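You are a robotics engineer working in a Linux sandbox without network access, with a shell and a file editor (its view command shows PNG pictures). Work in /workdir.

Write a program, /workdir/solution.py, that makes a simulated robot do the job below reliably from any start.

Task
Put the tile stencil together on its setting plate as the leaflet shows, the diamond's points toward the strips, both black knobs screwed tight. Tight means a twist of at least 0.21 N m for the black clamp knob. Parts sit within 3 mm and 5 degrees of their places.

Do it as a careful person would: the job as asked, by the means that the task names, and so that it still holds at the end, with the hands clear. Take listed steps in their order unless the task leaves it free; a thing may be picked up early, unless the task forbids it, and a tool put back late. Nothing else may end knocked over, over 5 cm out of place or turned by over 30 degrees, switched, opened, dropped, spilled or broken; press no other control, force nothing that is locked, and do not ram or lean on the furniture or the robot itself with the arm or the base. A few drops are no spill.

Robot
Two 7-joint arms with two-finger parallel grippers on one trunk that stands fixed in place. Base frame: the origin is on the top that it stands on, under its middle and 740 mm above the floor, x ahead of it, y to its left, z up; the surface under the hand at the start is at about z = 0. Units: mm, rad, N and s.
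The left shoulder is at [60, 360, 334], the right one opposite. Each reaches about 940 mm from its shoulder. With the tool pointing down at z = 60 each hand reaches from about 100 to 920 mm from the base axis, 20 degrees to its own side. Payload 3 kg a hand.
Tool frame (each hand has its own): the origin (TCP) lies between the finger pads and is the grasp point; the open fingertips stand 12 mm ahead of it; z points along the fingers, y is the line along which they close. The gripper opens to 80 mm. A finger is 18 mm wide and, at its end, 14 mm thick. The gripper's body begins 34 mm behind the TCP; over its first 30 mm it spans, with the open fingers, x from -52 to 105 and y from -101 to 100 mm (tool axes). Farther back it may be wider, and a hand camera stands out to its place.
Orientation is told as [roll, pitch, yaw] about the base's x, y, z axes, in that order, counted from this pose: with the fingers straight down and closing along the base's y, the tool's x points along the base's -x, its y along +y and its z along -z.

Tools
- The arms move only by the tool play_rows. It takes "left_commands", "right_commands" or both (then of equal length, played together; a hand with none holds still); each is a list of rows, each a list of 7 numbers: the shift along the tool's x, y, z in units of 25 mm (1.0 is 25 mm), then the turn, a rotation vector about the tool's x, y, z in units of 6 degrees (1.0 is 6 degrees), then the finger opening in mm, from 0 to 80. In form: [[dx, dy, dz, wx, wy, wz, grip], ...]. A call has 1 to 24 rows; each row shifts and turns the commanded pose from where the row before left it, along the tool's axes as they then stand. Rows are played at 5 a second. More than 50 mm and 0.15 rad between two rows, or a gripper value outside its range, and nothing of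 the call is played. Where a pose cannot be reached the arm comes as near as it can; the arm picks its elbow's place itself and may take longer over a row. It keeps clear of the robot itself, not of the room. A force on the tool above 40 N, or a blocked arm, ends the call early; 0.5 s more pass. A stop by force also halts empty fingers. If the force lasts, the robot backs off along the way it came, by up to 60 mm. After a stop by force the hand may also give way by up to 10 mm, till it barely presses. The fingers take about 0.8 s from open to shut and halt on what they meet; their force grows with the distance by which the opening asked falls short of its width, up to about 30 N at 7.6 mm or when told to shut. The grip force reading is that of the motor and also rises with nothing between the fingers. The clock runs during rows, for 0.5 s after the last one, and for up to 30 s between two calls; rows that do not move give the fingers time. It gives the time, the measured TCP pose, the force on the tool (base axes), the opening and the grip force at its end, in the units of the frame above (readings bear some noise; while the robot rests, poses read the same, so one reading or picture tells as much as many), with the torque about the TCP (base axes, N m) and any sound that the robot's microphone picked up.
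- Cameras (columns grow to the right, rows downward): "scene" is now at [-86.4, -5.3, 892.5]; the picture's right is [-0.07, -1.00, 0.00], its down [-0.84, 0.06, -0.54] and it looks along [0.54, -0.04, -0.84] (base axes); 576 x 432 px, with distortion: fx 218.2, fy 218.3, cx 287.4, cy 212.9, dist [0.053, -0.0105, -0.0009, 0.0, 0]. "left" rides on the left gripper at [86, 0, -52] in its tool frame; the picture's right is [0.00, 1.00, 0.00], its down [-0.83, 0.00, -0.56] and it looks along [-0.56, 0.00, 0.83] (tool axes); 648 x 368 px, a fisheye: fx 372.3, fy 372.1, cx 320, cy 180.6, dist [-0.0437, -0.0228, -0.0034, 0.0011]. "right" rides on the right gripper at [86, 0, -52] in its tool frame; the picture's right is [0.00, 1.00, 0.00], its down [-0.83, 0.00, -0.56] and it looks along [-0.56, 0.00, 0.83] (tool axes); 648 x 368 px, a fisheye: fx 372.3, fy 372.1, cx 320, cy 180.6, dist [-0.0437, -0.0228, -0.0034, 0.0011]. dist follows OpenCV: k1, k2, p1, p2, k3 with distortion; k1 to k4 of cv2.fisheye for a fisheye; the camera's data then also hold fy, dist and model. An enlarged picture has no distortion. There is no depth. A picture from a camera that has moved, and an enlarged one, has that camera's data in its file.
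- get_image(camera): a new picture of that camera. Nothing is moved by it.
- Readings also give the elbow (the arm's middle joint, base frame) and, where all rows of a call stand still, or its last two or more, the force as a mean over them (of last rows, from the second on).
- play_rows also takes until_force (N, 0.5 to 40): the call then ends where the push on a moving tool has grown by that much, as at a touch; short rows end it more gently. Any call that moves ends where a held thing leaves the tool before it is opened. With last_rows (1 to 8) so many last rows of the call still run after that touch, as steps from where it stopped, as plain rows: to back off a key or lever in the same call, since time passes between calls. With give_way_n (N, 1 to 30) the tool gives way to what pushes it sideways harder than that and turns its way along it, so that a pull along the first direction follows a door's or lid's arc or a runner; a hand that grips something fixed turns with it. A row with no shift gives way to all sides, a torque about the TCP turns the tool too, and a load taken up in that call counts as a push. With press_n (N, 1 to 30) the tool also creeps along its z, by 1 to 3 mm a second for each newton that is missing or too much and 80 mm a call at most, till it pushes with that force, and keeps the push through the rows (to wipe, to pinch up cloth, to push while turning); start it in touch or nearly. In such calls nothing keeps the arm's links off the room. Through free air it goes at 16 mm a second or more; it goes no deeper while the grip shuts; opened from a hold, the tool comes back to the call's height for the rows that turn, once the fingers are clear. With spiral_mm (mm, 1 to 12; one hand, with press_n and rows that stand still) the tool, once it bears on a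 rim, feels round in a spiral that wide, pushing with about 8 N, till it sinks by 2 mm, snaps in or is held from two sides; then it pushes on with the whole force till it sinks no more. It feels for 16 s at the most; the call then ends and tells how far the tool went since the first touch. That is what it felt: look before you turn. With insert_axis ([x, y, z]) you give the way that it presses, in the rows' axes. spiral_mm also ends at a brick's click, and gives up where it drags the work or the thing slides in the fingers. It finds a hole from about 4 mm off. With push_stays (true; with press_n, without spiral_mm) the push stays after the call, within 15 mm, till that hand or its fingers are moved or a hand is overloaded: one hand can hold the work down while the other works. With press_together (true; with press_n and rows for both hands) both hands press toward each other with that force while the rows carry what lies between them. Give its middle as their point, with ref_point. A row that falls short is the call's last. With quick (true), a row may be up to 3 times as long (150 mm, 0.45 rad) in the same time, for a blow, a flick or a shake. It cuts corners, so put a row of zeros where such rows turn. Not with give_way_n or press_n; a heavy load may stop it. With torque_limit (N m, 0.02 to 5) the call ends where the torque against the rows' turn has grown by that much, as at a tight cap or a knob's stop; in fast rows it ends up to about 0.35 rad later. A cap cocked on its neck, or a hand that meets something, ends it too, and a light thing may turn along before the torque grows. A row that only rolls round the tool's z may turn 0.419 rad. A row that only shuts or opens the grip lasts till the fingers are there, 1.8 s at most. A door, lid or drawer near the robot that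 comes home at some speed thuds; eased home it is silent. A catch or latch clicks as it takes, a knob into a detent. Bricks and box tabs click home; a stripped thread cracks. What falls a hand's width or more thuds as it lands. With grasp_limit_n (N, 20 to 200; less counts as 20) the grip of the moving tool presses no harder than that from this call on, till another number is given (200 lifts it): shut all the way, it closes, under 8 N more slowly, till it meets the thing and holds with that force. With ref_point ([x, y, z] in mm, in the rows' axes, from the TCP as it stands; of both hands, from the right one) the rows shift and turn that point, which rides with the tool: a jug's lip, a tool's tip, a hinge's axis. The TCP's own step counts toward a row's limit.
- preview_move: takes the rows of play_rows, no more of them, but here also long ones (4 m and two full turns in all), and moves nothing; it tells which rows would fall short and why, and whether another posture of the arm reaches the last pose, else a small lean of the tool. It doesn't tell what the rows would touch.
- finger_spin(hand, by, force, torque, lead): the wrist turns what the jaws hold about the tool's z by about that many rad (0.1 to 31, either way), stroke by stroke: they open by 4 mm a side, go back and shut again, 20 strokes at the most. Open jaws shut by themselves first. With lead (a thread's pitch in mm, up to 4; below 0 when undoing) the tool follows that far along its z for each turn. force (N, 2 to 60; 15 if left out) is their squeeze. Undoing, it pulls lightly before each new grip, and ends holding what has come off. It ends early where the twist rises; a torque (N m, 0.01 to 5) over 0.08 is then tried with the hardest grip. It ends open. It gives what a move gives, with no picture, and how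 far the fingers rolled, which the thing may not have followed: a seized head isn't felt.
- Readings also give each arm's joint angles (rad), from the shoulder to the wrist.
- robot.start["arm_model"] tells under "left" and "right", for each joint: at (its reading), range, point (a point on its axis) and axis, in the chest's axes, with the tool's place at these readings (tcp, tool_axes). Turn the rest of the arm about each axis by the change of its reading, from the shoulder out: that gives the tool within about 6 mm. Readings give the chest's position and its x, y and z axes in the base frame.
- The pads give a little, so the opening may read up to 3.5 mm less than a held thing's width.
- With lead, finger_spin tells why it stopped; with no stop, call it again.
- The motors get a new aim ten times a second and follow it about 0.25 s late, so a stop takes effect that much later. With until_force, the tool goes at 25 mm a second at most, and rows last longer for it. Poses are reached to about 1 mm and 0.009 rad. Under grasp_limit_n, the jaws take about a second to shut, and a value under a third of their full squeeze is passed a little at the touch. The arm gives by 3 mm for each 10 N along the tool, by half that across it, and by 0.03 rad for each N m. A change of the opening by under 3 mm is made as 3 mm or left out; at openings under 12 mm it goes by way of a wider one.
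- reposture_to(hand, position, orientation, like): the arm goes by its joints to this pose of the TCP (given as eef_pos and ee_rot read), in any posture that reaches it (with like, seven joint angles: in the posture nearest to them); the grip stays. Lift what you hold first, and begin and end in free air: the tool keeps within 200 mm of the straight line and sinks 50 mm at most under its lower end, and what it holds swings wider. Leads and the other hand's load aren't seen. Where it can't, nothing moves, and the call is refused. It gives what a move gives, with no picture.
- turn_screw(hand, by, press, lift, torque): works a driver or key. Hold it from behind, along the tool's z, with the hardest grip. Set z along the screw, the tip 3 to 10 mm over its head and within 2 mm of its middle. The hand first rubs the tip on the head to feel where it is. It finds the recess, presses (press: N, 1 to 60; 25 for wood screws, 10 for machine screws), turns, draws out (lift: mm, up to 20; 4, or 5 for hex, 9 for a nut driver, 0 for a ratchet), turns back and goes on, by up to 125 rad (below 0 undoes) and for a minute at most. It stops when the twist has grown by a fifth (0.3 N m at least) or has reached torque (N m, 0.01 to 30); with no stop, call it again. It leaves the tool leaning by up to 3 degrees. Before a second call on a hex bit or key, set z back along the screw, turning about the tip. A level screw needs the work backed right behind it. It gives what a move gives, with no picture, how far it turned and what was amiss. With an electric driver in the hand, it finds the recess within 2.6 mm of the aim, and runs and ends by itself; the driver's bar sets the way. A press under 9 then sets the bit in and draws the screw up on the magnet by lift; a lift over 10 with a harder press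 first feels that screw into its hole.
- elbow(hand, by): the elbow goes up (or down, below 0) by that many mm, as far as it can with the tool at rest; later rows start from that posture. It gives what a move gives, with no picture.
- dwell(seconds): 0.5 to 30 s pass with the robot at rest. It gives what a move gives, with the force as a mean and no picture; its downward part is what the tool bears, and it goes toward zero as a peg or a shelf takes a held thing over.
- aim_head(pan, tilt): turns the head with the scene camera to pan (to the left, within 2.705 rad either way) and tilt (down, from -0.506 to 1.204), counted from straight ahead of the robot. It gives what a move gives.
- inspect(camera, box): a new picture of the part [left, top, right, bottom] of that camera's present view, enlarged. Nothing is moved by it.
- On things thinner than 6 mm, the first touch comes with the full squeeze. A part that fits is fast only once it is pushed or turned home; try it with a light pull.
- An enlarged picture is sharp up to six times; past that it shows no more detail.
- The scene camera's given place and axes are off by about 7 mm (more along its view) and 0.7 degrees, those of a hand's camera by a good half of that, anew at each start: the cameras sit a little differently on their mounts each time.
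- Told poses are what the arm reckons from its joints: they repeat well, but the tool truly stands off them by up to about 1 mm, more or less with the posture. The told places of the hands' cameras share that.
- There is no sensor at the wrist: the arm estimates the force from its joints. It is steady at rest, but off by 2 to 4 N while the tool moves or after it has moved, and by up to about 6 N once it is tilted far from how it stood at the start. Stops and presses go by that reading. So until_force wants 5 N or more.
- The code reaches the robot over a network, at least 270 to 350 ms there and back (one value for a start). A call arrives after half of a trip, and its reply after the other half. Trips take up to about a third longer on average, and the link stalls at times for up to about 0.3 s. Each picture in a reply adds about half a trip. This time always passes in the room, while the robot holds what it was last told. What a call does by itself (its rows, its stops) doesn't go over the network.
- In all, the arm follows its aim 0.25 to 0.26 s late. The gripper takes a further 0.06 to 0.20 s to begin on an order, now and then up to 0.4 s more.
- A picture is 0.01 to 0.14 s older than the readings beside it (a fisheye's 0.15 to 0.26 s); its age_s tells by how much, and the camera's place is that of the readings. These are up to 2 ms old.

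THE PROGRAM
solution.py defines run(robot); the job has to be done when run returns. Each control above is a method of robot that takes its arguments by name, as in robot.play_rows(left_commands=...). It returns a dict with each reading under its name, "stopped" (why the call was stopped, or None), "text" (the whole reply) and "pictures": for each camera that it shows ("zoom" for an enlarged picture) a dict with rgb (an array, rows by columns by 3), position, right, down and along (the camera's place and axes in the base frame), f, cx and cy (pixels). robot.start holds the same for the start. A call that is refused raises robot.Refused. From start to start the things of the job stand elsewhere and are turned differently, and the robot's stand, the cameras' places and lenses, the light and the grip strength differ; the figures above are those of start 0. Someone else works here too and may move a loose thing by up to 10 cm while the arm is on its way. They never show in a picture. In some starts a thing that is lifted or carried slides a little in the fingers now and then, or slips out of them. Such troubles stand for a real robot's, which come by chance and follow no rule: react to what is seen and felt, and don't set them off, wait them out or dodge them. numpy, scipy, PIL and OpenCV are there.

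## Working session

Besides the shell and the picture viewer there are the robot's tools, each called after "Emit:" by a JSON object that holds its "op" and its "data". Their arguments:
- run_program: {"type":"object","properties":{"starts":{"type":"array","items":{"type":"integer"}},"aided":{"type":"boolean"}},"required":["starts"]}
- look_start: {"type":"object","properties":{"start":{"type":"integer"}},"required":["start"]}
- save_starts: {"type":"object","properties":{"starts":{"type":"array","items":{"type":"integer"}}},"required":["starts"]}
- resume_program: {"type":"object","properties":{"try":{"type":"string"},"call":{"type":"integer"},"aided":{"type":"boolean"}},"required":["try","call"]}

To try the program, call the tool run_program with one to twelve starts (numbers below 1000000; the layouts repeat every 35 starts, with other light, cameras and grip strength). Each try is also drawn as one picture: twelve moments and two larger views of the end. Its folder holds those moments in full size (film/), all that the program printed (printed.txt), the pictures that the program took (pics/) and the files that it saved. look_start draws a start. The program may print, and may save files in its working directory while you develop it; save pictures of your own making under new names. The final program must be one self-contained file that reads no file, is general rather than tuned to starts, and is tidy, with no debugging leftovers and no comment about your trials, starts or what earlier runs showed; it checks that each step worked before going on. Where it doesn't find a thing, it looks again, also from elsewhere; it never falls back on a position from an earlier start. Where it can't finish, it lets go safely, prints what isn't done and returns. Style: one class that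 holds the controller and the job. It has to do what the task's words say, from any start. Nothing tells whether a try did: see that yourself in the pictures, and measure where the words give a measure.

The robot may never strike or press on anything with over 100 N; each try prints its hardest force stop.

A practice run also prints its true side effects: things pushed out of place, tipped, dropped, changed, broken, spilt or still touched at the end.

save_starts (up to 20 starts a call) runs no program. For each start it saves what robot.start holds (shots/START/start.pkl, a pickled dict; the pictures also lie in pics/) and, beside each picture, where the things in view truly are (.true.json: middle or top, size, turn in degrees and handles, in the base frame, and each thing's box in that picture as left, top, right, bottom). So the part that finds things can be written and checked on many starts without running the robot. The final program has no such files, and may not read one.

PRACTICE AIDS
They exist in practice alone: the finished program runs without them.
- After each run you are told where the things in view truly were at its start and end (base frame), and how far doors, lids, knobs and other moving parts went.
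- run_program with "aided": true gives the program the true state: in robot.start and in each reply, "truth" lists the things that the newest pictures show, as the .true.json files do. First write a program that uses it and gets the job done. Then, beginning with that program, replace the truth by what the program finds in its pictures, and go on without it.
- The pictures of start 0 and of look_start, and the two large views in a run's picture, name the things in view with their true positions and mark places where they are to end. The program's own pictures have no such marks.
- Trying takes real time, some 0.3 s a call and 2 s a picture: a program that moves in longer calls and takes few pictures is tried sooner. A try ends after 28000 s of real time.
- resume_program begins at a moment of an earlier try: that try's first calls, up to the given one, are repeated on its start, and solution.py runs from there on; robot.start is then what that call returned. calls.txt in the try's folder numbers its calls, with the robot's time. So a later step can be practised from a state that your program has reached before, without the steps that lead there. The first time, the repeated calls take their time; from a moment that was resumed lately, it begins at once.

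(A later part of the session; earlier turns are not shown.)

Emit:
{"op": "run_program", "data": {"starts": [114,115,116,117,118,119,120,121,122,123,124,125]}}

```text
start 114: the program ran to its end; ended at 1119 s after 460 calls; force stops 0; side effects: none; picture: runs/033_start114/film.png
truly, at the start (base frame, mm): setting plate middle [406.0, 183.0, 19.0], turned 97.0 degrees; stencil frame middle [464.0, -194.0, 31.0], turned 98.0 degrees; brass strip middle [248.0, 415.0, 23.0], turned -90.0 degrees; copper strip middle [303.0, 415.0, 23.0], turned -90.0 degrees; brass strip middle [413.0, 415.0, 23.0], turned -90.0 degrees; copper strip middle [358.0, 415.0, 23.0], turned -90.0 degrees; brass ring middle [282.0, 22.0, 23.0], turned -72.0 degrees; brass ring middle [150.0, -112.0, 11.0], turned 108.0 degrees; brass ring middle [138.0, 16.0, 11.0], turned 89.0 degrees; brass ring middle [283.0, -86.0, 23.0], turned -26.0 degrees; copper diamond middle [309.0, -231.0, 23.0], turned 27.0 degrees; stencil handle middle [531.0, 465.0, 35.0], turned -56.0 degrees; black clamp knob middle [160.0, -174.0, 10.0], turned -56.0 degrees; black clamp knob middle [162.0, -273.0, 10.0], turned 28.0 degrees; stencil leaflet middle [640.0, 145.0, 133.0], turned -90.0 degrees; stencil ware board middle [353.0, 150.0, 10.0], turned -90.0 degrees
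truly, at the end (base frame, mm): setting plate middle [406.0, 183.0, 19.0], turned 97.0 degrees; stencil frame middle [406.0, 183.0, 37.0], turned 97.0 degrees; brass strip middle [382.0, 180.0, 29.0], turned 97.0 degrees; copper strip middle [403.0, 207.0, 29.0], turned -173.0 degrees; brass strip middle [430.0, 186.0, 29.0], turned -83.0 degrees; copper strip middle [408.0, 159.0, 29.0], turned 7.0 degrees; brass ring middle [363.0, 130.0, 29.0], turned -81.0 degrees; brass ring middle [448.0, 237.0, 29.0], turned 142.0 degrees; brass ring middle [352.0, 225.0, 29.0], turned -89.0 degrees; brass ring middle [459.0, 141.0, 29.0], turned -33.0 degrees; copper diamond middle [405.0, 183.0, 29.0], turned 142.0 degrees; stencil handle middle [406.0, 183.0, 65.0], turned -83.0 degrees; black clamp knob middle [416.0, 95.0, 53.0], turned 94.0 degrees; black clamp knob middle [396.0, 270.0, 53.0], turned 91.0 degrees

start 115: the program ran to its end; ended at 1147 s after 429 calls; force stops 0; side effects: none; picture: runs/033_start115/film.png
truly, at the start (base frame, mm): setting plate middle [375.0, 128.0, 19.0], turned 105.0 degrees; stencil frame middle [428.0, -115.0, 31.0], turned -90.0 degrees; brass strip middle [248.0, 415.0, 23.0], turned -90.0 degrees; copper strip middle [303.0, 415.0, 23.0], turned -90.0 degrees; brass strip middle [413.0, 415.0, 23.0], turned -90.0 degrees; copper strip middle [358.0, 415.0, 23.0], turned -90.0 degrees; brass ring middle [217.0, -93.0, 23.0], turned -107.0 degrees; brass ring middle [303.0, -92.0, 23.0], turned -90.0 degrees; brass ring middle [210.0, 21.0, 23.0], turned 92.0 degrees; brass ring middle [146.0, -2.0, 11.0], turned 74.0 degrees; copper diamond middle [189.0, -221.0, 23.0], turned -39.0 degrees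; stencil handle middle [485.0, 499.0, 37.0], turned -75.0 degrees; black clamp knob middle [254.0, -232.0, 22.0], turned -107.0 degrees; black clamp knob middle [200.0, -161.0, 22.0], turned -35.0 degrees; stencil leaflet middle [638.0, 80.0, 133.0], turned -90.0 degrees; stencil ware board middle [353.0, 150.0, 10.0], turned -90.0 degrees
truly, at the end (base frame, mm): setting plate middle [374.0, 129.0, 19.0], turned 105.0 degrees; stencil frame middle [374.0, 128.0, 37.0], turned -75.0 degrees; brass strip middle [397.0, 135.0, 29.0], turned 105.0 degrees; copper strip middle [380.0, 105.0, 29.0], turned -165.0 degrees; brass strip middle [351.0, 122.0, 29.0], turned -75.0 degrees; copper strip middle [368.0, 152.0, 29.0], turned 15.0 degrees; brass ring middle [408.0, 188.0, 29.0], turned -91.0 degrees; brass ring middle [315.0, 162.0, 29.0], turned -82.0 degrees; brass ring middle [340.0, 70.0, 29.0], turned 96.0 degrees; brass ring middle [433.0, 95.0, 29.0], turned -75.0 degrees; copper diamond middle [374.0, 129.0, 29.0], turned -30.0 degrees; stencil handle middle [373.0, 128.0, 65.0], turned 105.0 degrees; black clamp knob middle [351.0, 213.0, 53.0], turned -6.0 degrees; black clamp knob middle [397.0, 44.0, 53.0], turned -69.0 degrees
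Setback: the fingers met something on the way to the ring

start 116: the program ran to its end; ended at 1074 s after 447 calls; force stops 0; side effects: none; picture: runs/033_start116/film.png
truly, at the start (base frame, mm): setting plate middle [353.0, 150.0, 19.0], turned -90.0 degrees; stencil frame middle [467.0, -199.0, 31.0], turned -111.0 degrees; brass strip middle [248.0, 415.0, 23.0], turned -90.0 degrees; copper strip middle [303.0, 415.0, 23.0], turned -90.0 degrees; brass strip middle [413.0, 415.0, 23.0], turned -90.0 degrees; copper strip middle [358.0, 415.0, 23.0], turned -90.0 degrees; brass ring middle [303.0, -20.0, 23.0], turned -90.0 degrees; brass ring middle [305.0, -119.0, 23.0], turned 82.0 degrees; brass ring middle [166.0, 4.0, 17.0], turned 83.0 degrees; brass ring middle [230.0, -116.0, 23.0], turned -52.0 degrees; copper diamond middle [177.0, -205.0, 19.0], turned -154.0 degrees; stencil handle middle [478.0, 415.0, 37.0], turned -90.0 degrees; black clamp knob middle [266.0, -254.0, 22.0], turned -83.0 degrees; black clamp knob middle [156.0, -260.0, 10.0], turned 176.0 degrees; stencil leaflet middle [639.0, 164.0, 133.0], turned -92.0 degrees; stencil ware board middle [353.0, 150.0, 10.0], turned -90.0 degrees
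truly, at the end (base frame, mm): setting plate middle [353.0, 150.0, 19.0], turned -90.0 degrees; stencil frame middle [353.0, 150.0, 37.0], turned -90.0 degrees; brass strip middle [377.0, 150.0, 29.0], turned 90.0 degrees; copper strip middle [353.0, 126.0, 29.0], turned 180.0 degrees; brass strip middle [329.0, 150.0, 29.0], turned -90.0 degrees; copper strip middle [353.0, 174.0, 29.0], turned 0.0 degrees; brass ring middle [401.0, 198.0, 29.0], turned -54.0 degrees; brass ring middle [305.0, 199.0, 29.0], turned 74.0 degrees; brass ring middle [401.0, 102.0, 29.0], turned 114.0 degrees; brass ring middle [305.0, 102.0, 29.0], turned -58.0 degrees; copper diamond middle [353.0, 150.0, 29.0], turned -135.0 degrees; stencil handle middle [352.0, 151.0, 65.0], turned -90.0 degrees; black clamp knob middle [353.0, 238.0, 53.0], turned -114.0 degrees; black clamp knob middle [352.0, 62.0, 53.0], turned -74.0 degrees
Setback: the fingers missed the ring

start 117: the program ran to its end; ended at 1234 s after 517 calls; force stops 0; side effects: none; picture: runs/033_start117/film.png
truly, at the start (base frame, mm): setting plate middle [373.0, 121.0, 19.0], turned 141.0 degrees; stencil frame middle [368.0, -304.0, 31.0], turned 88.0 degrees; brass strip middle [248.0, 365.0, 23.0], turned -90.0 degrees; copper strip middle [303.0, 365.0, 23.0], turned -90.0 degrees; brass strip middle [413.0, 365.0, 23.0], turned -90.0 degrees; copper strip middle [358.0, 365.0, 23.0], turned -90.0 degrees; brass ring middle [151.0, -90.0, 11.0], turned -178.0 degrees; brass ring middle [303.0, -142.0, 23.0], turned -90.0 degrees; brass ring middle [254.0, -83.0, 23.0], turned -5.0 degrees; brass ring middle [231.0, -142.0, 23.0], turned -90.0 degrees; copper diamond middle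 [159.0, -194.0, 11.0], turned -133.0 degrees; stencil handle middle [538.0, 422.0, 34.0], turned 119.0 degrees; black clamp knob middle [194.0, -249.0, 22.0], turned 169.0 degrees; black clamp knob middle [203.0, -304.0, 22.0], turned -162.0 degrees; stencil leaflet middle [635.0, 100.0, 133.0], turned -90.0 degrees; stencil ware board middle [353.0, 100.0, 10.0], turned -90.0 degrees
truly, at the end (base frame, mm): setting plate middle [373.0, 121.0, 19.0], turned 141.0 degrees; stencil frame middle [373.0, 121.0, 37.0], turned 51.0 degrees; brass strip middle [391.0, 106.0, 29.0], turned -129.0 degrees; copper strip middle [358.0, 102.0, 29.0], turned -39.0 degrees; brass strip middle [354.0, 136.0, 29.0], turned 51.0 degrees; copper strip middle [388.0, 140.0, 29.0], turned -39.0 degrees; brass ring middle [305.0, 114.0, 29.0], turned -161.0 degrees; brass ring middle [441.0, 129.0, 29.0], turned -111.0 degrees; brass ring middle [366.0, 189.0, 29.0], turned -106.0 degrees; brass ring middle [380.0, 53.0, 29.0], turned -130.0 degrees; copper diamond middle [373.0, 121.0, 29.0], turned -171.0 degrees; stencil handle middle [373.0, 121.0, 65.0], turned 51.0 degrees; black clamp knob middle [428.0, 189.0, 53.0], turned -75.0 degrees; black clamp knob middle [317.0, 53.0, 53.0], turned -6.0 degrees
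Setback: the fingers missed the ring
Setback: the left arm did not get through: stopped in row 5 (left hand): the held thing left the tool; the commanded pose is now the measured one

start 118: the program ran to its end; ended at 1157 s after 502 calls; force stops 0; side effects: none; picture: runs/033_start118/film.png
truly, at the start (base frame, mm): setting plate middle [399.0, 46.0, 19.0], turned -4.0 degrees; stencil frame middle [428.0, -215.0, 31.0], turned -90.0 degrees; brass strip middle [248.0, 315.0, 23.0], turned -90.0 degrees; copper strip middle [303.0, 315.0, 23.0], turned -90.0 degrees; brass strip middle [413.0, 315.0, 23.0], turned -90.0 degrees; copper strip middle [358.0, 315.0, 23.0], turned -90.0 degrees; brass ring middle [154.0, -156.0, 11.0], turned -142.0 degrees; brass ring middle [303.0, -192.0, 23.0], turned -90.0 degrees; brass ring middle [298.0, -121.0, 23.0], turned 48.0 degrees; brass ring middle [245.0, -217.0, 23.0], turned -92.0 degrees; copper diamond middle [307.0, -276.0, 23.0], turned -22.0 degrees; stencil handle middle [543.0, 347.0, 35.0], turned 10.0 degrees; black clamp knob middle [207.0, -308.0, 22.0], turned -104.0 degrees; black clamp knob middle [207.0, -381.0, 11.0], turned 138.0 degrees; stencil leaflet middle [635.0, 50.0, 133.0], turned -90.0 degrees; stencil ware board middle [353.0, 50.0, 10.0], turned -90.0 degrees
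truly, at the end (base frame, mm): setting plate middle [399.0, 46.0, 19.0], turned -4.0 degrees; stencil frame middle [398.0, 46.0, 37.0], turned -94.0 degrees; brass strip middle [375.0, 48.0, 29.0], turned -94.0 degrees; copper strip middle [400.0, 70.0, 29.0], turned 176.0 degrees; brass strip middle [422.0, 45.0, 29.0], turned -94.0 degrees; copper strip middle [397.0, 22.0, 29.0], turned 176.0 degrees; brass ring middle [354.0, 98.0, 29.0], turned 23.0 degrees; brass ring middle [347.0, 2.0, 29.0], turned -114.0 degrees; brass ring middle [443.0, -5.0, 29.0], turned 80.0 degrees; brass ring middle [450.0, 91.0, 29.0], turned -179.0 degrees; copper diamond middle [398.0, 47.0, 29.0], turned -49.0 degrees; stencil handle middle [398.0, 47.0, 65.0], turned 86.0 degrees; black clamp knob middle [392.0, -41.0, 53.0], turned 24.0 degrees; black clamp knob middle [405.0, 134.0, 53.0], turned -101.0 degrees
Setback: the right arm did not get through: stopped in row 5 (right hand): the held thing left the tool; the commanded pose is now the measured one
Setback: the right arm did not get through: stopped in row 5 (right hand): the held thing left the tool; the commanded pose is now the measured one

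start 119: the program ran to its end; ended at 1094 s after 466 calls; force stops 0; side effects: none; picture: runs/033_start119/film.png
truly, at the start (base frame, mm): setting plate middle [353.0, 150.0, 19.0], turned -90.0 degrees; stencil frame middle [428.0, -115.0, 31.0], turned -90.0 degrees; brass strip middle [248.0, 415.0, 23.0], turned -90.0 degrees; copper strip middle [303.0, 415.0, 23.0], turned -90.0 degrees; brass strip middle [413.0, 415.0, 23.0], turned -90.0 degrees; copper strip middle [358.0, 415.0, 23.0], turned -90.0 degrees; brass ring middle [149.0, -36.0, 11.0], turned 96.0 degrees; brass ring middle [303.0, -92.0, 23.0], turned -90.0 degrees; brass ring middle [251.0, -21.0, 23.0], turned 167.0 degrees; brass ring middle [231.0, -92.0, 23.0], turned -90.0 degrees; copper diamond middle [143.0, -203.0, 11.0], turned 84.0 degrees; stencil handle middle [456.0, 393.0, 37.0], turned -91.0 degrees; black clamp knob middle [178.0, -139.0, 11.0], turned -90.0 degrees; black clamp knob middle [260.0, -268.0, 22.0], turned 127.0 degrees; stencil leaflet middle [633.0, 125.0, 133.0], turned -90.0 degrees
truly, at the end (base frame, mm): setting plate middle [353.0, 150.0, 19.0], turned -90.0 degrees; stencil frame middle [353.0, 150.0, 37.0], turned -90.0 degrees; brass strip middle [329.0, 151.0, 29.0], turned 90.0 degrees; copper strip middle [353.0, 174.0, 29.0], turned -180.0 degrees; brass strip middle [377.0, 150.0, 29.0], turned -90.0 degrees; copper strip middle [353.0, 126.0, 29.0], turned 180.0 degrees; brass ring middle [304.0, 199.0, 29.0], turned 39.0 degrees; brass ring middle [400.0, 103.0, 29.0], turned -96.0 degrees; brass ring middle [401.0, 199.0, 29.0], turned 173.0 degrees; brass ring middle [304.0, 103.0, 29.0], turned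 -105.0 degrees; copper diamond middle [353.0, 151.0, 29.0], turned 44.0 degrees; stencil handle middle [353.0, 150.0, 65.0], turned -90.0 degrees; black clamp knob middle [353.0, 238.0, 53.0], turned -30.0 degrees; black clamp knob middle [353.0, 62.0, 53.0], turned 113.0 degrees
Setback: the right arm did not get through: stopped in row 8 (right hand): the held thing left the tool; the commanded pose is now the measured one
Setback: the right arm did not get through: stopped in row 6 (right hand): the held thing left the tool; the commanded pose is now the measured one

start 120: the program ran to its end; ended at 1041 s after 422 calls; force stops 0; side effects: none; picture: runs/033_start120/film.png
truly, at the start (base frame, mm): setting plate middle [353.0, 150.0, 19.0], turned -90.0 degrees; stencil frame middle [428.0, -115.0, 31.0], turned -90.0 degrees; brass strip middle [248.0, 415.0, 23.0], turned -90.0 degrees; copper strip middle [303.0, 415.0, 23.0], turned -90.0 degrees; brass strip middle [413.0, 415.0, 23.0], turned -90.0 degrees; copper strip middle [358.0, 415.0, 23.0], turned -90.0 degrees; brass ring middle [244.0, -14.0, 23.0], turned 105.0 degrees; brass ring middle [165.0, 27.0, 11.0], turned 66.0 degrees; brass ring middle [162.0, -39.0, 11.0], turned 93.0 degrees; brass ring middle [173.0, -115.0, 18.0], turned -57.0 degrees; copper diamond middle [304.0, -262.0, 23.0], turned -169.0 degrees; stencil handle middle [538.0, 487.0, 35.0], turned -33.0 degrees; black clamp knob middle [192.0, -251.0, 22.0], turned -95.0 degrees; black clamp knob middle [157.0, -193.0, 10.0], turned -118.0 degrees; stencil leaflet middle [639.0, 160.0, 133.0], turned -90.0 degrees; stencil ware board middle [353.0, 150.0, 10.0], turned -90.0 degrees
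truly, at the end (base frame, mm): setting plate middle [353.0, 150.0, 19.0], turned -90.0 degrees; stencil frame middle [353.0, 150.0, 37.0], turned -90.0 degrees; brass strip middle [377.0, 150.0, 29.0], turned 90.0 degrees; copper strip middle [353.0, 126.0, 29.0], turned 180.0 degrees; brass strip middle [329.0, 150.0, 29.0], turned -90.0 degrees; copper strip middle [353.0, 174.0, 29.0], turned 0.0 degrees; brass ring middle [401.0, 198.0, 29.0], turned 135.0 degrees; brass ring middle [305.0, 102.0, 29.0], turned 149.0 degrees; brass ring middle [401.0, 102.0, 29.0], turned -89.0 degrees; brass ring middle [305.0, 198.0, 29.0], turned -15.0 degrees; copper diamond middle [353.0, 151.0, 29.0], turned -135.0 degrees; stencil handle middle [353.0, 151.0, 65.0], turned 89.0 degrees; black clamp knob middle [352.0, 62.0, 53.0], turned 19.0 degrees; black clamp knob middle [354.0, 238.0, 53.0], turned 159.0 degrees

start 121: the program ran to its end; ended at 1019 s after 414 calls; force stops 0; side effects: none; picture: runs/033_start121/film.png
truly, at the start (base frame, mm): setting plate middle [404.0, 168.0, 19.0], turned -176.0 degrees; stencil frame middle [442.0, -96.0, 31.0], turned -86.0 degrees; brass strip middle [248.0, 415.0, 23.0], turned -90.0 degrees; copper strip middle [303.0, 415.0, 23.0], turned -90.0 degrees; brass strip middle [413.0, 415.0, 23.0], turned -90.0 degrees; copper strip middle [358.0, 415.0, 23.0], turned -90.0 degrees; brass ring middle [132.0, -1.0, 11.0], turned 175.0 degrees; brass ring middle [259.0, -101.0, 23.0], turned 103.0 degrees; brass ring middle [208.0, -7.0, 23.0], turned -117.0 degrees; brass ring middle [158.0, -83.0, 11.0], turned 12.0 degrees; copper diamond middle [292.0, -193.0, 23.0], turned -87.0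 degrees; stencil handle middle [478.0, 415.0, 37.0], turned -90.0 degrees; black clamp knob middle [192.0, -257.0, 22.0], turned -60.0 degrees; black clamp knob middle [164.0, -197.0, 10.0], turned 179.0 degrees; stencil leaflet middle [635.0, 150.0, 133.0], turned -90.0 degrees; stencil ware board middle [353.0, 150.0, 10.0], turned -90.0 degrees
truly, at the end (base frame, mm): setting plate middle [404.0, 168.0, 19.0], turned -176.0 degrees; stencil frame middle [404.0, 168.0, 37.0], turned -86.0 degrees; brass strip middle [428.0, 170.0, 29.0], turned 94.0 degrees; copper strip middle [405.0, 144.0, 29.0], turned -176.0 degrees; brass strip middle [380.0, 166.0, 29.0], turned -86.0 degrees; copper strip middle [402.0, 192.0, 29.0], turned 4.0 degrees; brass ring middle [456.0, 123.0, 29.0], turned 13.0 degrees; brass ring middle [448.0, 220.0, 29.0], turned 98.0 degrees; brass ring middle [359.0, 116.0, 29.0], turned -130.0 degrees; brass ring middle [352.0, 212.0, 29.0], turned 15.0 degrees; copper diamond middle [404.0, 168.0, 29.0], turned -131.0 degrees; stencil handle middle [404.0, 168.0, 65.0], turned 94.0 degrees; black clamp knob middle [398.0, 256.0, 53.0], turned 35.0 degrees; black clamp knob middle [409.0, 80.0, 53.0], turned -39.0 degrees

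start 122: the program ran to its end; ended at 1164 s after 485 calls; force stops 0; side effects: none; picture: runs/033_start122/film.png
truly, at the start (base frame, mm): setting plate middle [354.0, 122.0, 19.0], turned 180.0 degrees; stencil frame middle [428.0, -215.0, 31.0], turned -90.0 degrees; brass strip middle [248.0, 315.0, 23.0], turned -90.0 degrees; copper strip middle [303.0, 315.0, 23.0], turned -90.0 degrees; brass strip middle [413.0, 315.0, 23.0], turned -90.0 degrees; copper strip middle [358.0, 315.0, 23.0], turned -90.0 degrees; brass ring middle [154.0, -146.0, 11.0], turned -75.0 degrees; brass ring middle [303.0, -192.0, 23.0], turned -90.0 degrees; brass ring middle [231.0, -120.0, 23.0], turned -90.0 degrees; brass ring middle [231.0, -192.0, 23.0], turned -90.0 degrees; copper diamond middle [174.0, -333.0, 17.0], turned 94.0 degrees; stencil handle middle [485.0, 340.0, 37.0], turned 103.0 degrees; black clamp knob middle [143.0, -254.0, 10.0], turned -169.0 degrees; black clamp knob middle [244.0, -248.0, 22.0], turned -165.0 degrees; stencil leaflet middle [635.0, 50.0, 133.0], turned -90.0 degrees
truly, at the end (base frame, mm): setting plate middle [354.0, 122.0, 19.0], turned 180.0 degrees; stencil frame middle [354.0, 122.0, 37.0], turned -91.0 degrees; brass strip middle [330.0, 122.0, 29.0], turned -91.0 degrees; copper strip middle [354.0, 98.0, 29.0], turned 179.0 degrees; brass strip middle [378.0, 122.0, 29.0], turned -91.0 degrees; copper strip middle [354.0, 146.0, 29.0], turned -1.0 degrees; brass ring middle [306.0, 171.0, 29.0], turned -73.0 degrees; brass ring middle [402.0, 73.0, 29.0], turned 107.0 degrees; brass ring middle [305.0, 74.0, 29.0], turned -135.0 degrees; brass ring middle [403.0, 170.0, 29.0], turned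 -149.0 degrees; copper diamond middle [354.0, 122.0, 29.0], turned 134.0 degrees; stencil handle middle [354.0, 122.0, 65.0], turned -91.0 degrees; black clamp knob middle [355.0, 210.0, 53.0], turned 104.0 degrees; black clamp knob middle [353.0, 34.0, 53.0], turned -95.0 degrees

start 123: the program ran to its end; ended at 1052 s after 448 calls; force stops 0; side effects: none; picture: runs/033_start123/film.png
truly, at the start (base frame, mm): setting plate middle [353.0, 81.0, 19.0], turned -27.0 degrees; stencil frame middle [446.0, -335.0, 31.0], turned 98.0 degrees; brass strip middle [248.0, 315.0, 23.0], turned -90.0 degrees; copper strip middle [303.0, 315.0, 23.0], turned -90.0 degrees; brass strip middle [413.0, 315.0, 23.0], turned -90.0 degrees; copper strip middle [358.0, 315.0, 23.0], turned -90.0 degrees; brass ring middle [254.0, -130.0, 23.0], turned -174.0 degrees; brass ring middle [142.0, -83.0, 11.0], turned 161.0 degrees; brass ring middle [165.0, -163.0, 11.0], turned -123.0 degrees; brass ring middle [303.0, -201.0, 23.0], turned -92.0 degrees; copper diamond middle [174.0, -274.0, 18.0], turned -43.0 degrees; stencil handle middle [546.0, 375.0, 34.0], turned -171.0 degrees; black clamp knob middle [306.0, -368.0, 22.0], turned 42.0 degrees; black clamp knob middle [226.0, -340.0, 22.0], turned -40.0 degrees; stencil leaflet middle [635.0, 50.0, 133.0], turned -90.0 degrees
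truly, at the end (base frame, mm): setting plate middle [353.0, 81.0, 19.0], turned -27.0 degrees; stencil frame middle [353.0, 81.0, 37.0], turned -117.0 degrees; brass strip middle [374.0, 70.0, 29.0], turned -117.0 degrees; copper strip middle [363.0, 103.0, 29.0], turned -27.0 degrees; brass strip middle [331.0, 92.0, 29.0], turned -117.0 degrees; copper strip middle [342.0, 60.0, 29.0], turned 153.0 degrees; brass ring middle [332.0, 146.0, 29.0], turned 140.0 degrees; brass ring middle [417.0, 103.0, 29.0], turned -170.0 degrees; brass ring middle [374.0, 17.0, 29.0], turned 60.0 degrees; brass ring middle [288.0, 60.0, 29.0], turned -121.0 degrees; copper diamond middle [353.0, 81.0, 29.0], turned -73.0 degrees; stencil handle middle [353.0, 81.0, 65.0], turned -117.0 degrees; black clamp knob middle [393.0, 159.0, 53.0], turned 56.0 degrees; black clamp knob middle [312.0, 3.0, 53.0], turned 109.0 degrees

start 124: the program ran to its end; ended at 1043 s after 429 calls; force stops 0; side effects: none; picture: runs/033_start124/film.png
truly, at the start (base frame, mm): setting plate middle [379.0, 158.0, 19.0], turned -15.0 degrees; stencil frame middle [444.0, -178.0, 31.0], turned -178.0 degrees; brass strip middle [248.0, 415.0, 23.0], turned -90.0 degrees; copper strip middle [303.0, 415.0, 23.0], turned -90.0 degrees; brass strip middle [413.0, 415.0, 23.0], turned -90.0 degrees; copper strip middle [358.0, 415.0, 23.0], turned -90.0 degrees; brass ring middle [303.0, -20.0, 23.0], turned -90.0 degrees; brass ring middle [303.0, -92.0, 23.0], turned -90.0 degrees; brass ring middle [202.0, 33.0, 23.0], turned -81.0 degrees; brass ring middle [166.0, -53.0, 17.0], turned 48.0 degrees; copper diamond middle [160.0, -129.0, 11.0], turned 121.0 degrees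; stencil handle middle [548.0, 460.0, 33.0], turned 51.0 degrees; black clamp knob middle [234.0, -238.0, 22.0], turned 78.0 degrees; black clamp knob middle [159.0, -255.0, 10.0], turned -153.0 degrees; stencil leaflet middle [638.0, 145.0, 133.0], turned -89.0 degrees; stencil ware board middle [353.0, 150.0, 10.0], turned -90.0 degrees
truly, at the end (base frame, mm): setting plate middle [379.0, 158.0, 19.0], turned -15.0 degrees; stencil frame middle [379.0, 158.0, 37.0], turned -105.0 degrees; brass strip middle [402.0, 152.0, 29.0], turned 75.0 degrees; copper strip middle [373.0, 135.0, 29.0], turned 165.0 degrees; brass strip middle [355.0, 164.0, 29.0], turned -105.0 degrees; copper strip middle [385.0, 181.0, 29.0], turned -15.0 degrees; brass ring middle [319.0, 123.0, 29.0], turned -89.0 degrees; brass ring middle [438.0, 192.0, 29.0], turned -60.0 degrees; brass ring middle [344.0, 217.0, 29.0], turned -71.0 degrees; brass ring middle [413.0, 99.0, 29.0], turned -163.0 degrees; copper diamond middle [379.0, 158.0, 29.0], turned -150.0 degrees; stencil handle middle [379.0, 158.0, 65.0], turned 75.0 degrees; black clamp knob middle [402.0, 243.0, 53.0], turned 61.0 degrees; black clamp knob middle [355.0, 73.0, 53.0], turned -35.0 degrees

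start 125: the program ran to its end; ended at 1047 s after 428 calls; force stops 0; side effects: none; picture: runs/033_start125/film.png
truly, at the start (base frame, mm): setting plate middle [353.0, 150.0, 19.0], turned -90.0 degrees; stencil frame middle [428.0, -115.0, 31.0], turned -90.0 degrees; brass strip middle [248.0, 415.0, 23.0], turned -90.0 degrees; copper strip middle [303.0, 415.0, 23.0], turned -90.0 degrees; brass strip middle [413.0, 415.0, 23.0], turned -90.0 degrees; copper strip middle [358.0, 415.0, 23.0], turned -90.0 degrees; brass ring middle [303.0, -20.0, 23.0], turned -90.0 degrees; brass ring middle [131.0, -28.0, 11.0], turned 32.0 degrees; brass ring middle [155.0, -116.0, 11.0], turned -153.0 degrees; brass ring middle [231.0, -92.0, 23.0], turned -90.0 degrees; copper diamond middle [318.0, -78.0, 23.0], turned 140.0 degrees; stencil handle middle [478.0, 415.0, 37.0], turned -90.0 degrees; black clamp knob middle [192.0, -234.0, 22.0], turned 126.0 degrees; black clamp knob middle [274.0, -189.0, 22.0], turned 158.0 degrees; stencil leaflet middle [633.0, 180.0, 133.0], turned -90.0 degrees; stencil ware board middle [353.0, 150.0, 10.0], turned -90.0 degrees
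truly, at the end (base frame, mm): setting plate middle [353.0, 150.0, 19.0], turned -90.0 degrees; stencil frame middle [353.0, 150.0, 37.0], turned -90.0 degrees; brass strip middle [329.0, 150.0, 29.0], turned 90.0 degrees; copper strip middle [353.0, 174.0, 29.0], turned -180.0 degrees; brass strip middle [377.0, 151.0, 29.0], turned -90.0 degrees; copper strip middle [353.0, 126.0, 29.0], turned 0.0 degrees; brass ring middle [401.0, 199.0, 29.0], turned -59.0 degrees; brass ring middle [305.0, 199.0, 29.0], turned 61.0 degrees; brass ring middle [305.0, 102.0, 29.0], turned -146.0 degrees; brass ring middle [402.0, 102.0, 29.0], turned -80.0 degrees; copper diamond middle [353.0, 151.0, 29.0], turned 135.0 degrees; stencil handle middle [353.0, 151.0, 65.0], turned -90.0 degrees; black clamp knob middle [353.0, 238.0, 53.0], turned -125.0 degrees; black clamp knob middle [354.0, 62.0, 53.0], turned 124.0 degrees
```

```bash
cd /workdir; grep -n -i "40 N\|force on the tool\|overload" runs/032_start84/log.txt | cut -c1-260 | head; echo; grep -n "finger_spin" runs/032_start84/log.txt | cut -c1-330 | head -20
```

```text
442: 584.2     # 324 play_rows stopped in row 3 (left hand): the force on the tool changed by as much as was asked; the commanded pose now li |  
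453: 598.5     # 332 play_rows stopped in row 4 (left hand): the force on the tool changed by as much as was asked; the commanded pose now li |  
552: 728.9     # 382 play_rows stopped in row 6 (left hand): the force on the tool changed by as much as was asked; the commanded pose now li |  
558: 860.7     # 385 finger_spin the force on the tool passed its limit at 40 N (the readings are from after the stop); the commanded pose is n |  [('stops so far', '1, the hardest at 40 N'), ('fingers rolled', 5.358), ('strokes', 3)]
569: 930.4         # 404 finger_spin the twist at the wrist rose to the torque asked for |  [('stops so far', '1, the hardest at 40 N'), ('fingers rolled', 0.035), ('strokes', 2)]
604:1005.3     # 436 play_rows stopped in row 5 (left hand): the force on the tool changed by as much as was asked; the commanded pose now li |  
608:1007.7     # 437 finger_spin None |  [('stops so far', '1, the hardest at 40 N'), ('fingers rolled', 20.595), ('strokes', 7)]
609:1072.5     # 438 finger_spin None |  [('stops so far', '1, the hardest at 40 N'), ('fingers rolled', 15.708), ('strokes', 6)]
610:1134.8     # 439 finger_spin the twist at the wrist rose to the torque asked for |  [('stops so far', '1, the hardest at 40 N'), ('fingers rolled', 2.182), ('strokes', 3)]

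556: 731.5     # 383 finger_spin None |  [('fingers rolled', 19.548), ('strokes', 7)]
557: 797.3     # 384 finger_spin None |  [('fingers rolled', 15.882), ('strokes', 6)]
558: 860.7     # 385 finger_spin the force on the tool passed its limit at 40 N (the readings are from after the stop); the commanded pose is n |  [('stops so far', '1, the hardest at 40 N'), ('fingers rolled', 5.358), ('strokes', 3)]
569: 930.4         # 404 finger_spin the twist at the wrist rose to the torque asked for |  [('stops so far', '1, the hardest at 40 N'), ('fingers rolled', 0.035), ('strokes', 2)]
608:1007.7     # 437 finger_spin None |  [('stops so far', '1, the hardest at 40 N'), ('fingers rolled', 20.595), ('strokes', 7)]
609:1072.5     # 438 finger_spin None |  [('stops so far', '1, the hardest at 40 N'), ('fingers rolled', 15.708), ('strokes', 6)]
610:1134.8     # 439 finger_spin the twist at the wrist rose to the torque asked for |  [('stops so far', '1, the hardest at 40 N'), ('fingers rolled', 2.182), ('strokes', 3)]
```

```bash
cd /workdir; cat hooks.py | head -80; cat ev.sh; cat lg.sh
```

```text
# dev only: logs what the job does to log.txt and keeps its pictures with the world state
import core as K, numpy as np, pickle, time, functools, traceback, copy, os
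from core import *
np.set_printoptions(suppress=True,linewidth=200,precision=2)
LOG=None;DEPTH=[0];JOB=[None];N=[0]
def log(*a):
    global LOG
    if LOG is None: LOG=open('log.txt','a')
    c=JOB[0].state['clock'] if JOB[0] is not None and hasattr(JOB[0],'state') else 0
    print(f'{c:6.1f}','  '*DEPTH[0]+' '.join(str(x) for x in a),file=LOG,flush=True)
def D(T): return f'({T[0,3]:.1f},{T[1,3]:.1f},{T[2,3]:.1f} y{np.degrees(yaw_of(T)):.1f} t{np.degrees(tilt_of(T)):.1f})'
def short(x):
    if isinstance(x,np.ndarray) and x.shape==(4,4): return D(x)
    if isinstance(x,Record):
        if hasattr(x,'model'): return x.kind+D(x.pose)
        if hasattr(x,'grasp'): return f'plan[{x.hand} {short(x.thing)} tool{D(x.tool)} grasp{D(x.grasp)}]'
        if hasattr(x,'score'): return f'score {x.score:.2f} '+(D(x.pose) if x.pose is not None else '')
        if hasattr(x,'there'): return f'there {x.there} h{x.height:.1f} tw{np.degrees(x.twist):.1f}'
        if hasattr(x,'rgb'): return f'view{getattr(x,"n","")}'
        return 'R'
    if isinstance(x,(list,tuple)): return '['+(','.join(short(y) for y in x) if len(x)<3 else f'{len(x)}..'+short(x[-1]))+']'
    if isinstance(x,float): return f'{x:.2f}'
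    return str(x)
def wrap(name,after=None,enter=False,quiet=False):
    f=getattr(K.StencilJob,name,None)
    if f is None: return
    @functools.wraps(f)
    def g(self,*a,**k):
        JOB[0]=self;ALL.clear();t=time.process_time();args=' '.join(short(x) for x in a)
        if enter: log(name,args);DEPTH[0]+=1
        try: r=f(self,*a,**k)
        except Exception as e:
            if enter: DEPTH[0]-=1
            log(name,'RAISED',repr(e));raise
        if enter: DEPTH[0]-=1
        t=time.process_time()-t
        x=after(self,r,*a) if after else ''
        if quiet: return r
        if not enter or r is not None or x: log('=' if enter else '',name,'' if enter else args,'->',short(r),x or '',f'[{t:.1f}s]' if t>1 else '')
        return r
    setattr(K.StencilJob,name,g)
class Spy:
    def __init__(s,r): s._r=r;s.start=r.start;s.Refused=r.Refused;s.calls=0;s.pic=None;s.truth=None
    def __getattr__(s,n):
        f=getattr(s._r,n)
        def g(**k):
            s.calls+=1
            try: r=f(**k)
            except s.Refused as e: log('#',s.calls,n,'REFUSED',e);raise
            if r.get('pictures'): s.pic=r['pictures'];s.truth=r.get('truth')
            if n=='preview_move' and 'every row' not in r['text']: log('#',s.calls,'preview',r['text'][:170])
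            elif r.get('stopped') or n=='finger_spin': log('#',s.calls,n,str(r.get('stopped'))[:110],'|',r['text'].split('clock')[0][:500].replace('\n',' ') if n=='finger_spin' else '',[(k,v) for k,v in r.items() if not k.startswith(('left_','right_','chest','head')) and k not in('text','pictures','clock','stopped','truth')] if n=='finger_spin' else '')
            elif r.get('sound') or 'sound' in r['text']: log('#',s.calls,n,[l for l in r['text'].split('\n') if 'sound' in l])
            return r
        return g
def snapshot(j): return dict(things=[(t.kind,t.pose.copy(),t.seat is not None) for t in j.things],arms={h:dict(tints=list(a.tints),mount=a.mount,hold=a.hold,first_hold=a.first_hold,load=next((i for i,t in enumerate(j.things) if t is a.load),None),grip=a.grip,parked=a.parked,at=a.at) for h,a in j.arms.items()},scene_fix=j.scene_fix)
def after_look(j,v,hand):
    N[0]+=1;v.n=N[0]
    pickle.dump(dict(snapshot(j),hand=hand,pic=j.robot.pic[hand],opening=j.state[hand+'_opening'],truth=j.robot.truth,call=j.robot.calls),open(f'look{N[0]:03d}.pkl','wb'))
    return f'call {j.robot.calls} tool{D(v.tool)} q{j.joints(hand)} F{j.state[hand+"_ft_force"]}'
def install():
    for n in ('find_bench','examine','approach','take','put_down','insert','screw','install','hand_over','press_home','search','survey','tighten','confirm','review','line_up','drag_clear','skim'): wrap(n,enter=True)
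    wrap('calibrate',lambda j,r,h:f'mount {j.arms[h].mount[:3,3]} {turn_of(j.arms[h].mount)*1000} plate {D(j.thing("plate").pose)}',True)
    wrap('take_stock',lambda j,r,v:'; '.join(short(t) for t in j.things))
    wrap('look',after_look)
    wrap('travel');wrap('observe',lambda j,r,t,*a:short(t));wrap('sightings',lambda j,r,t,*a:short(r[0])+f' sh{r[0].share:.2f}');wrap('locate',lambda j,r,t,*a:short(t)+TW[0]+truth_of(j,t),True);wrap('feel',lambda j,r,h,*a:f'at{D(j.arms[h].at)} F{j.state[h+"_ft_force"]}');wrap('set_grip');wrap('reposture',quiet=True);wrap('feel_round',lambda j,r,h,*a:j.state['text'].split('clock')[0][:300]);wrap('gauge_strip',lambda j,r,h:f'hold{D(j.arms[h].hold)} {LAST[0]}');wrap('measure_in_seat',lambda j,r,*a:'scores '+' '.join(f'{x.score:.2f}' for x in ALL)+f' sh{r.share:.2f}')
    wrap('measure_hold',lambda j,r,h,v:f'hold{D(j.arms[h].hold)} world{D(j.arms[h].load.pose)} {LAST[0]}')
    wrap('measure_base',lambda j,r,b,*a:short(b)+' '+LAST[0])
    m=K.measure
    def measure(*a,**k):
        r=m(*a,**k);ALL.append(r);b=max(ALL,key=lambda r:r.score);LAST[0]=f'n{len(ALL)} met {b.met:.2f} col {b.colour:.2f} sh {b.share:.2f}';return r
    K.measure=measure
    m2=K.measure_twice
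    def measure_twice(*a):
        r=m2(*a);log('measure_twice',short(r));return r
    K.measure_twice=measure_twice
NAME={'setting plate':'plate','stencil frame':'frame','brass ring':'ring','copper diamond':'diamond','stencil handle':'handle','black clamp knob':'knob'}
TW=['']
def truth_of(j,t):
    tr=[x for x in j.robot.truth or [] if NAME.get(x['name'],x['name'])==t.kind]
#!/bin/bash
# ev.sh run:start  = events only
r=$(printf "%03d_start%s" ${1%:*} ${1#*:})
grep -E "PROVOKED|held thing left|= hand_over|drag_clear [a-z]* ?[a-z]*\(|search [a-z]|RAISED|= locate.*(err [3-9]|err [1-9][0-9]| t[1-9][0-9]+$)|measure_twice|passed its limit|Traceback|ValueError|feel_round|press_home [lr]|tighten knob|REFUSED" /workdir/runs/$r/log.txt | grep -Ev "(travel|insert|install|line_up|examine|measure_hold) RAISED.*(left the tool)|(insert|install|line_up|examine|take) RAISED.*(seen in|not where)|install RAISED.*(no way|missed|met some|not go in|through)" | awk -v a=${2:-0} -v b=${3:-99999} '$1+0>=a && $1+0<=b' | sed -E 's/ +/ /g; s/brass strip/B/g; s/copper strip/C/g; s/RAISED (Setback|RuntimeError)//; s/; the commanded.*//; s/\[[0-9.]+s\]//; s/play_rows stopped in//; s/(\.[0-9])([,) ])/\2/g' | cut -c1-${W:-110}
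#!/bin/bash
# lg.sh run:start t0 t1 [exclude-regex]
r=$(printf "%03d_start%s" ${1%:*} ${1#*:})
awk -v a=$2 -v b=$3 '$1+0>=a && $1+0<=b' /workdir/runs/$r/log.txt | grep -Ev "${4:-zzzz}" | sed -E 's/ +/ /g; s/ -> None//; s/\[[0-9]+\.\.[^]]*\]//; s/\[\([^]]*\)\]//; s/brass strip/B/g; s/copper strip/C/g; s/measure_hold (left|right)/mh/; s/measure_base [a-z]*\([^)]*\)/mb/; s/(look (left|right) -> view[0-9]+ call [0-9]+).*q/\1 q/' | cut -c1-${W:-170}
```

```bash
cd /workdir; for d in runs/032_start* runs/033_start*; do echo -n "${d#runs/}: "; grep "finger_spin" $d/log.txt | sed -E "s/.*finger_spin (None|the twist|the force|[a-z]+ [a-z]+).*'fingers rolled', ([-0-9.]+).*/\1:\2/; s/None/n/; s/the twist/T/; s/the force/F/" | tr '\n' ' '; echo; done; echo; grep -h -o "sound[^]]*" runs/03[23]_start*/log.txt | sed -E 's/[0-9.]+//g' | sort | uniq -c
```

```text
032_start105: n:20.246 T:18.134 n:20.595 T:17.802 
032_start106: n:19.548 n:15.882 T:2.286 n:20.595 n:15.708 T:2.182 
032_start107: n:16.93 n:15.708 T:5.498 n:20.595 n:15.708 T:1.745 
032_start108: n:20.595 n:15.708 T:2.426 n:16.755 n:15.708 T:5.69 
032_start109: n:19.373 n:16.057 T:2.217 n:20.595 n:15.708 T:2.182 
032_start110: n:20.42 n:15.708 T:2.182 n:20.42 n:15.882 T:1.99 
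032_start111: n:19.199 n:16.232 T:2.583 n:20.769 n:15.708 T:2.164 
032_start112: n:20.595 n:15.708 T:2.321 n:19.722 n:16.406 T:1.78 
032_start113: n:19.722 n:15.708 T:6.545 n:20.595 n:15.708 T:1.763 
032_start84: n:19.548 n:15.882 F:5.358 T:0.035 n:20.595 n:15.708 T:2.182 
032_start91: n:20.42 n:15.708 T:2.164 n:20.769 n:15.708 T:1.763 
032_start93: n:19.373 n:16.406 T:2.059 n:20.595 n:15.708 T:1.763 
033_start114: n:20.595 n:15.708 T:1.745 n:16.755 n:15.708 T:5.69 
033_start115: n:14.312 n:8.203 n:15.708 T:5.114 n:20.595 n:15.708 T:2.182 
033_start116: n:19.897 n:15.359 T:2.548 n:20.595 n:15.708 T:2.426 
033_start117: n:20.42 n:15.708 T:3.211 n:20.769 n:15.708 T:1.763 
033_start118: n:20.595 n:15.708 T:2.112 n:20.246 n:15.708 T:2.182 
033_start119: n:20.595 n:15.708 T:2.182 n:19.373 n:16.057 T:2.862 
033_start120: n:19.373 n:16.057 T:5.69 n:20.595 n:15.708 T:2.199 
033_start121: n:19.548 n:16.406 T:2.583 n:20.595 n:15.708 T:1.466 
033_start122: n:20.595 n:15.708 T:1.763 n:16.755 n:15.708 T:5.812 
033_start123: n:20.42 n:15.708 T:2.723 n:20.769 n:15.708 T:2.182 
033_start124: n:20.246 n:15.708 T:2.723 n:20.595 n:15.708 T:2.426 
033_start125: n:20.595 n:15.708 T:2.182 n:19.722 n:12.584 T:8.36 
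```

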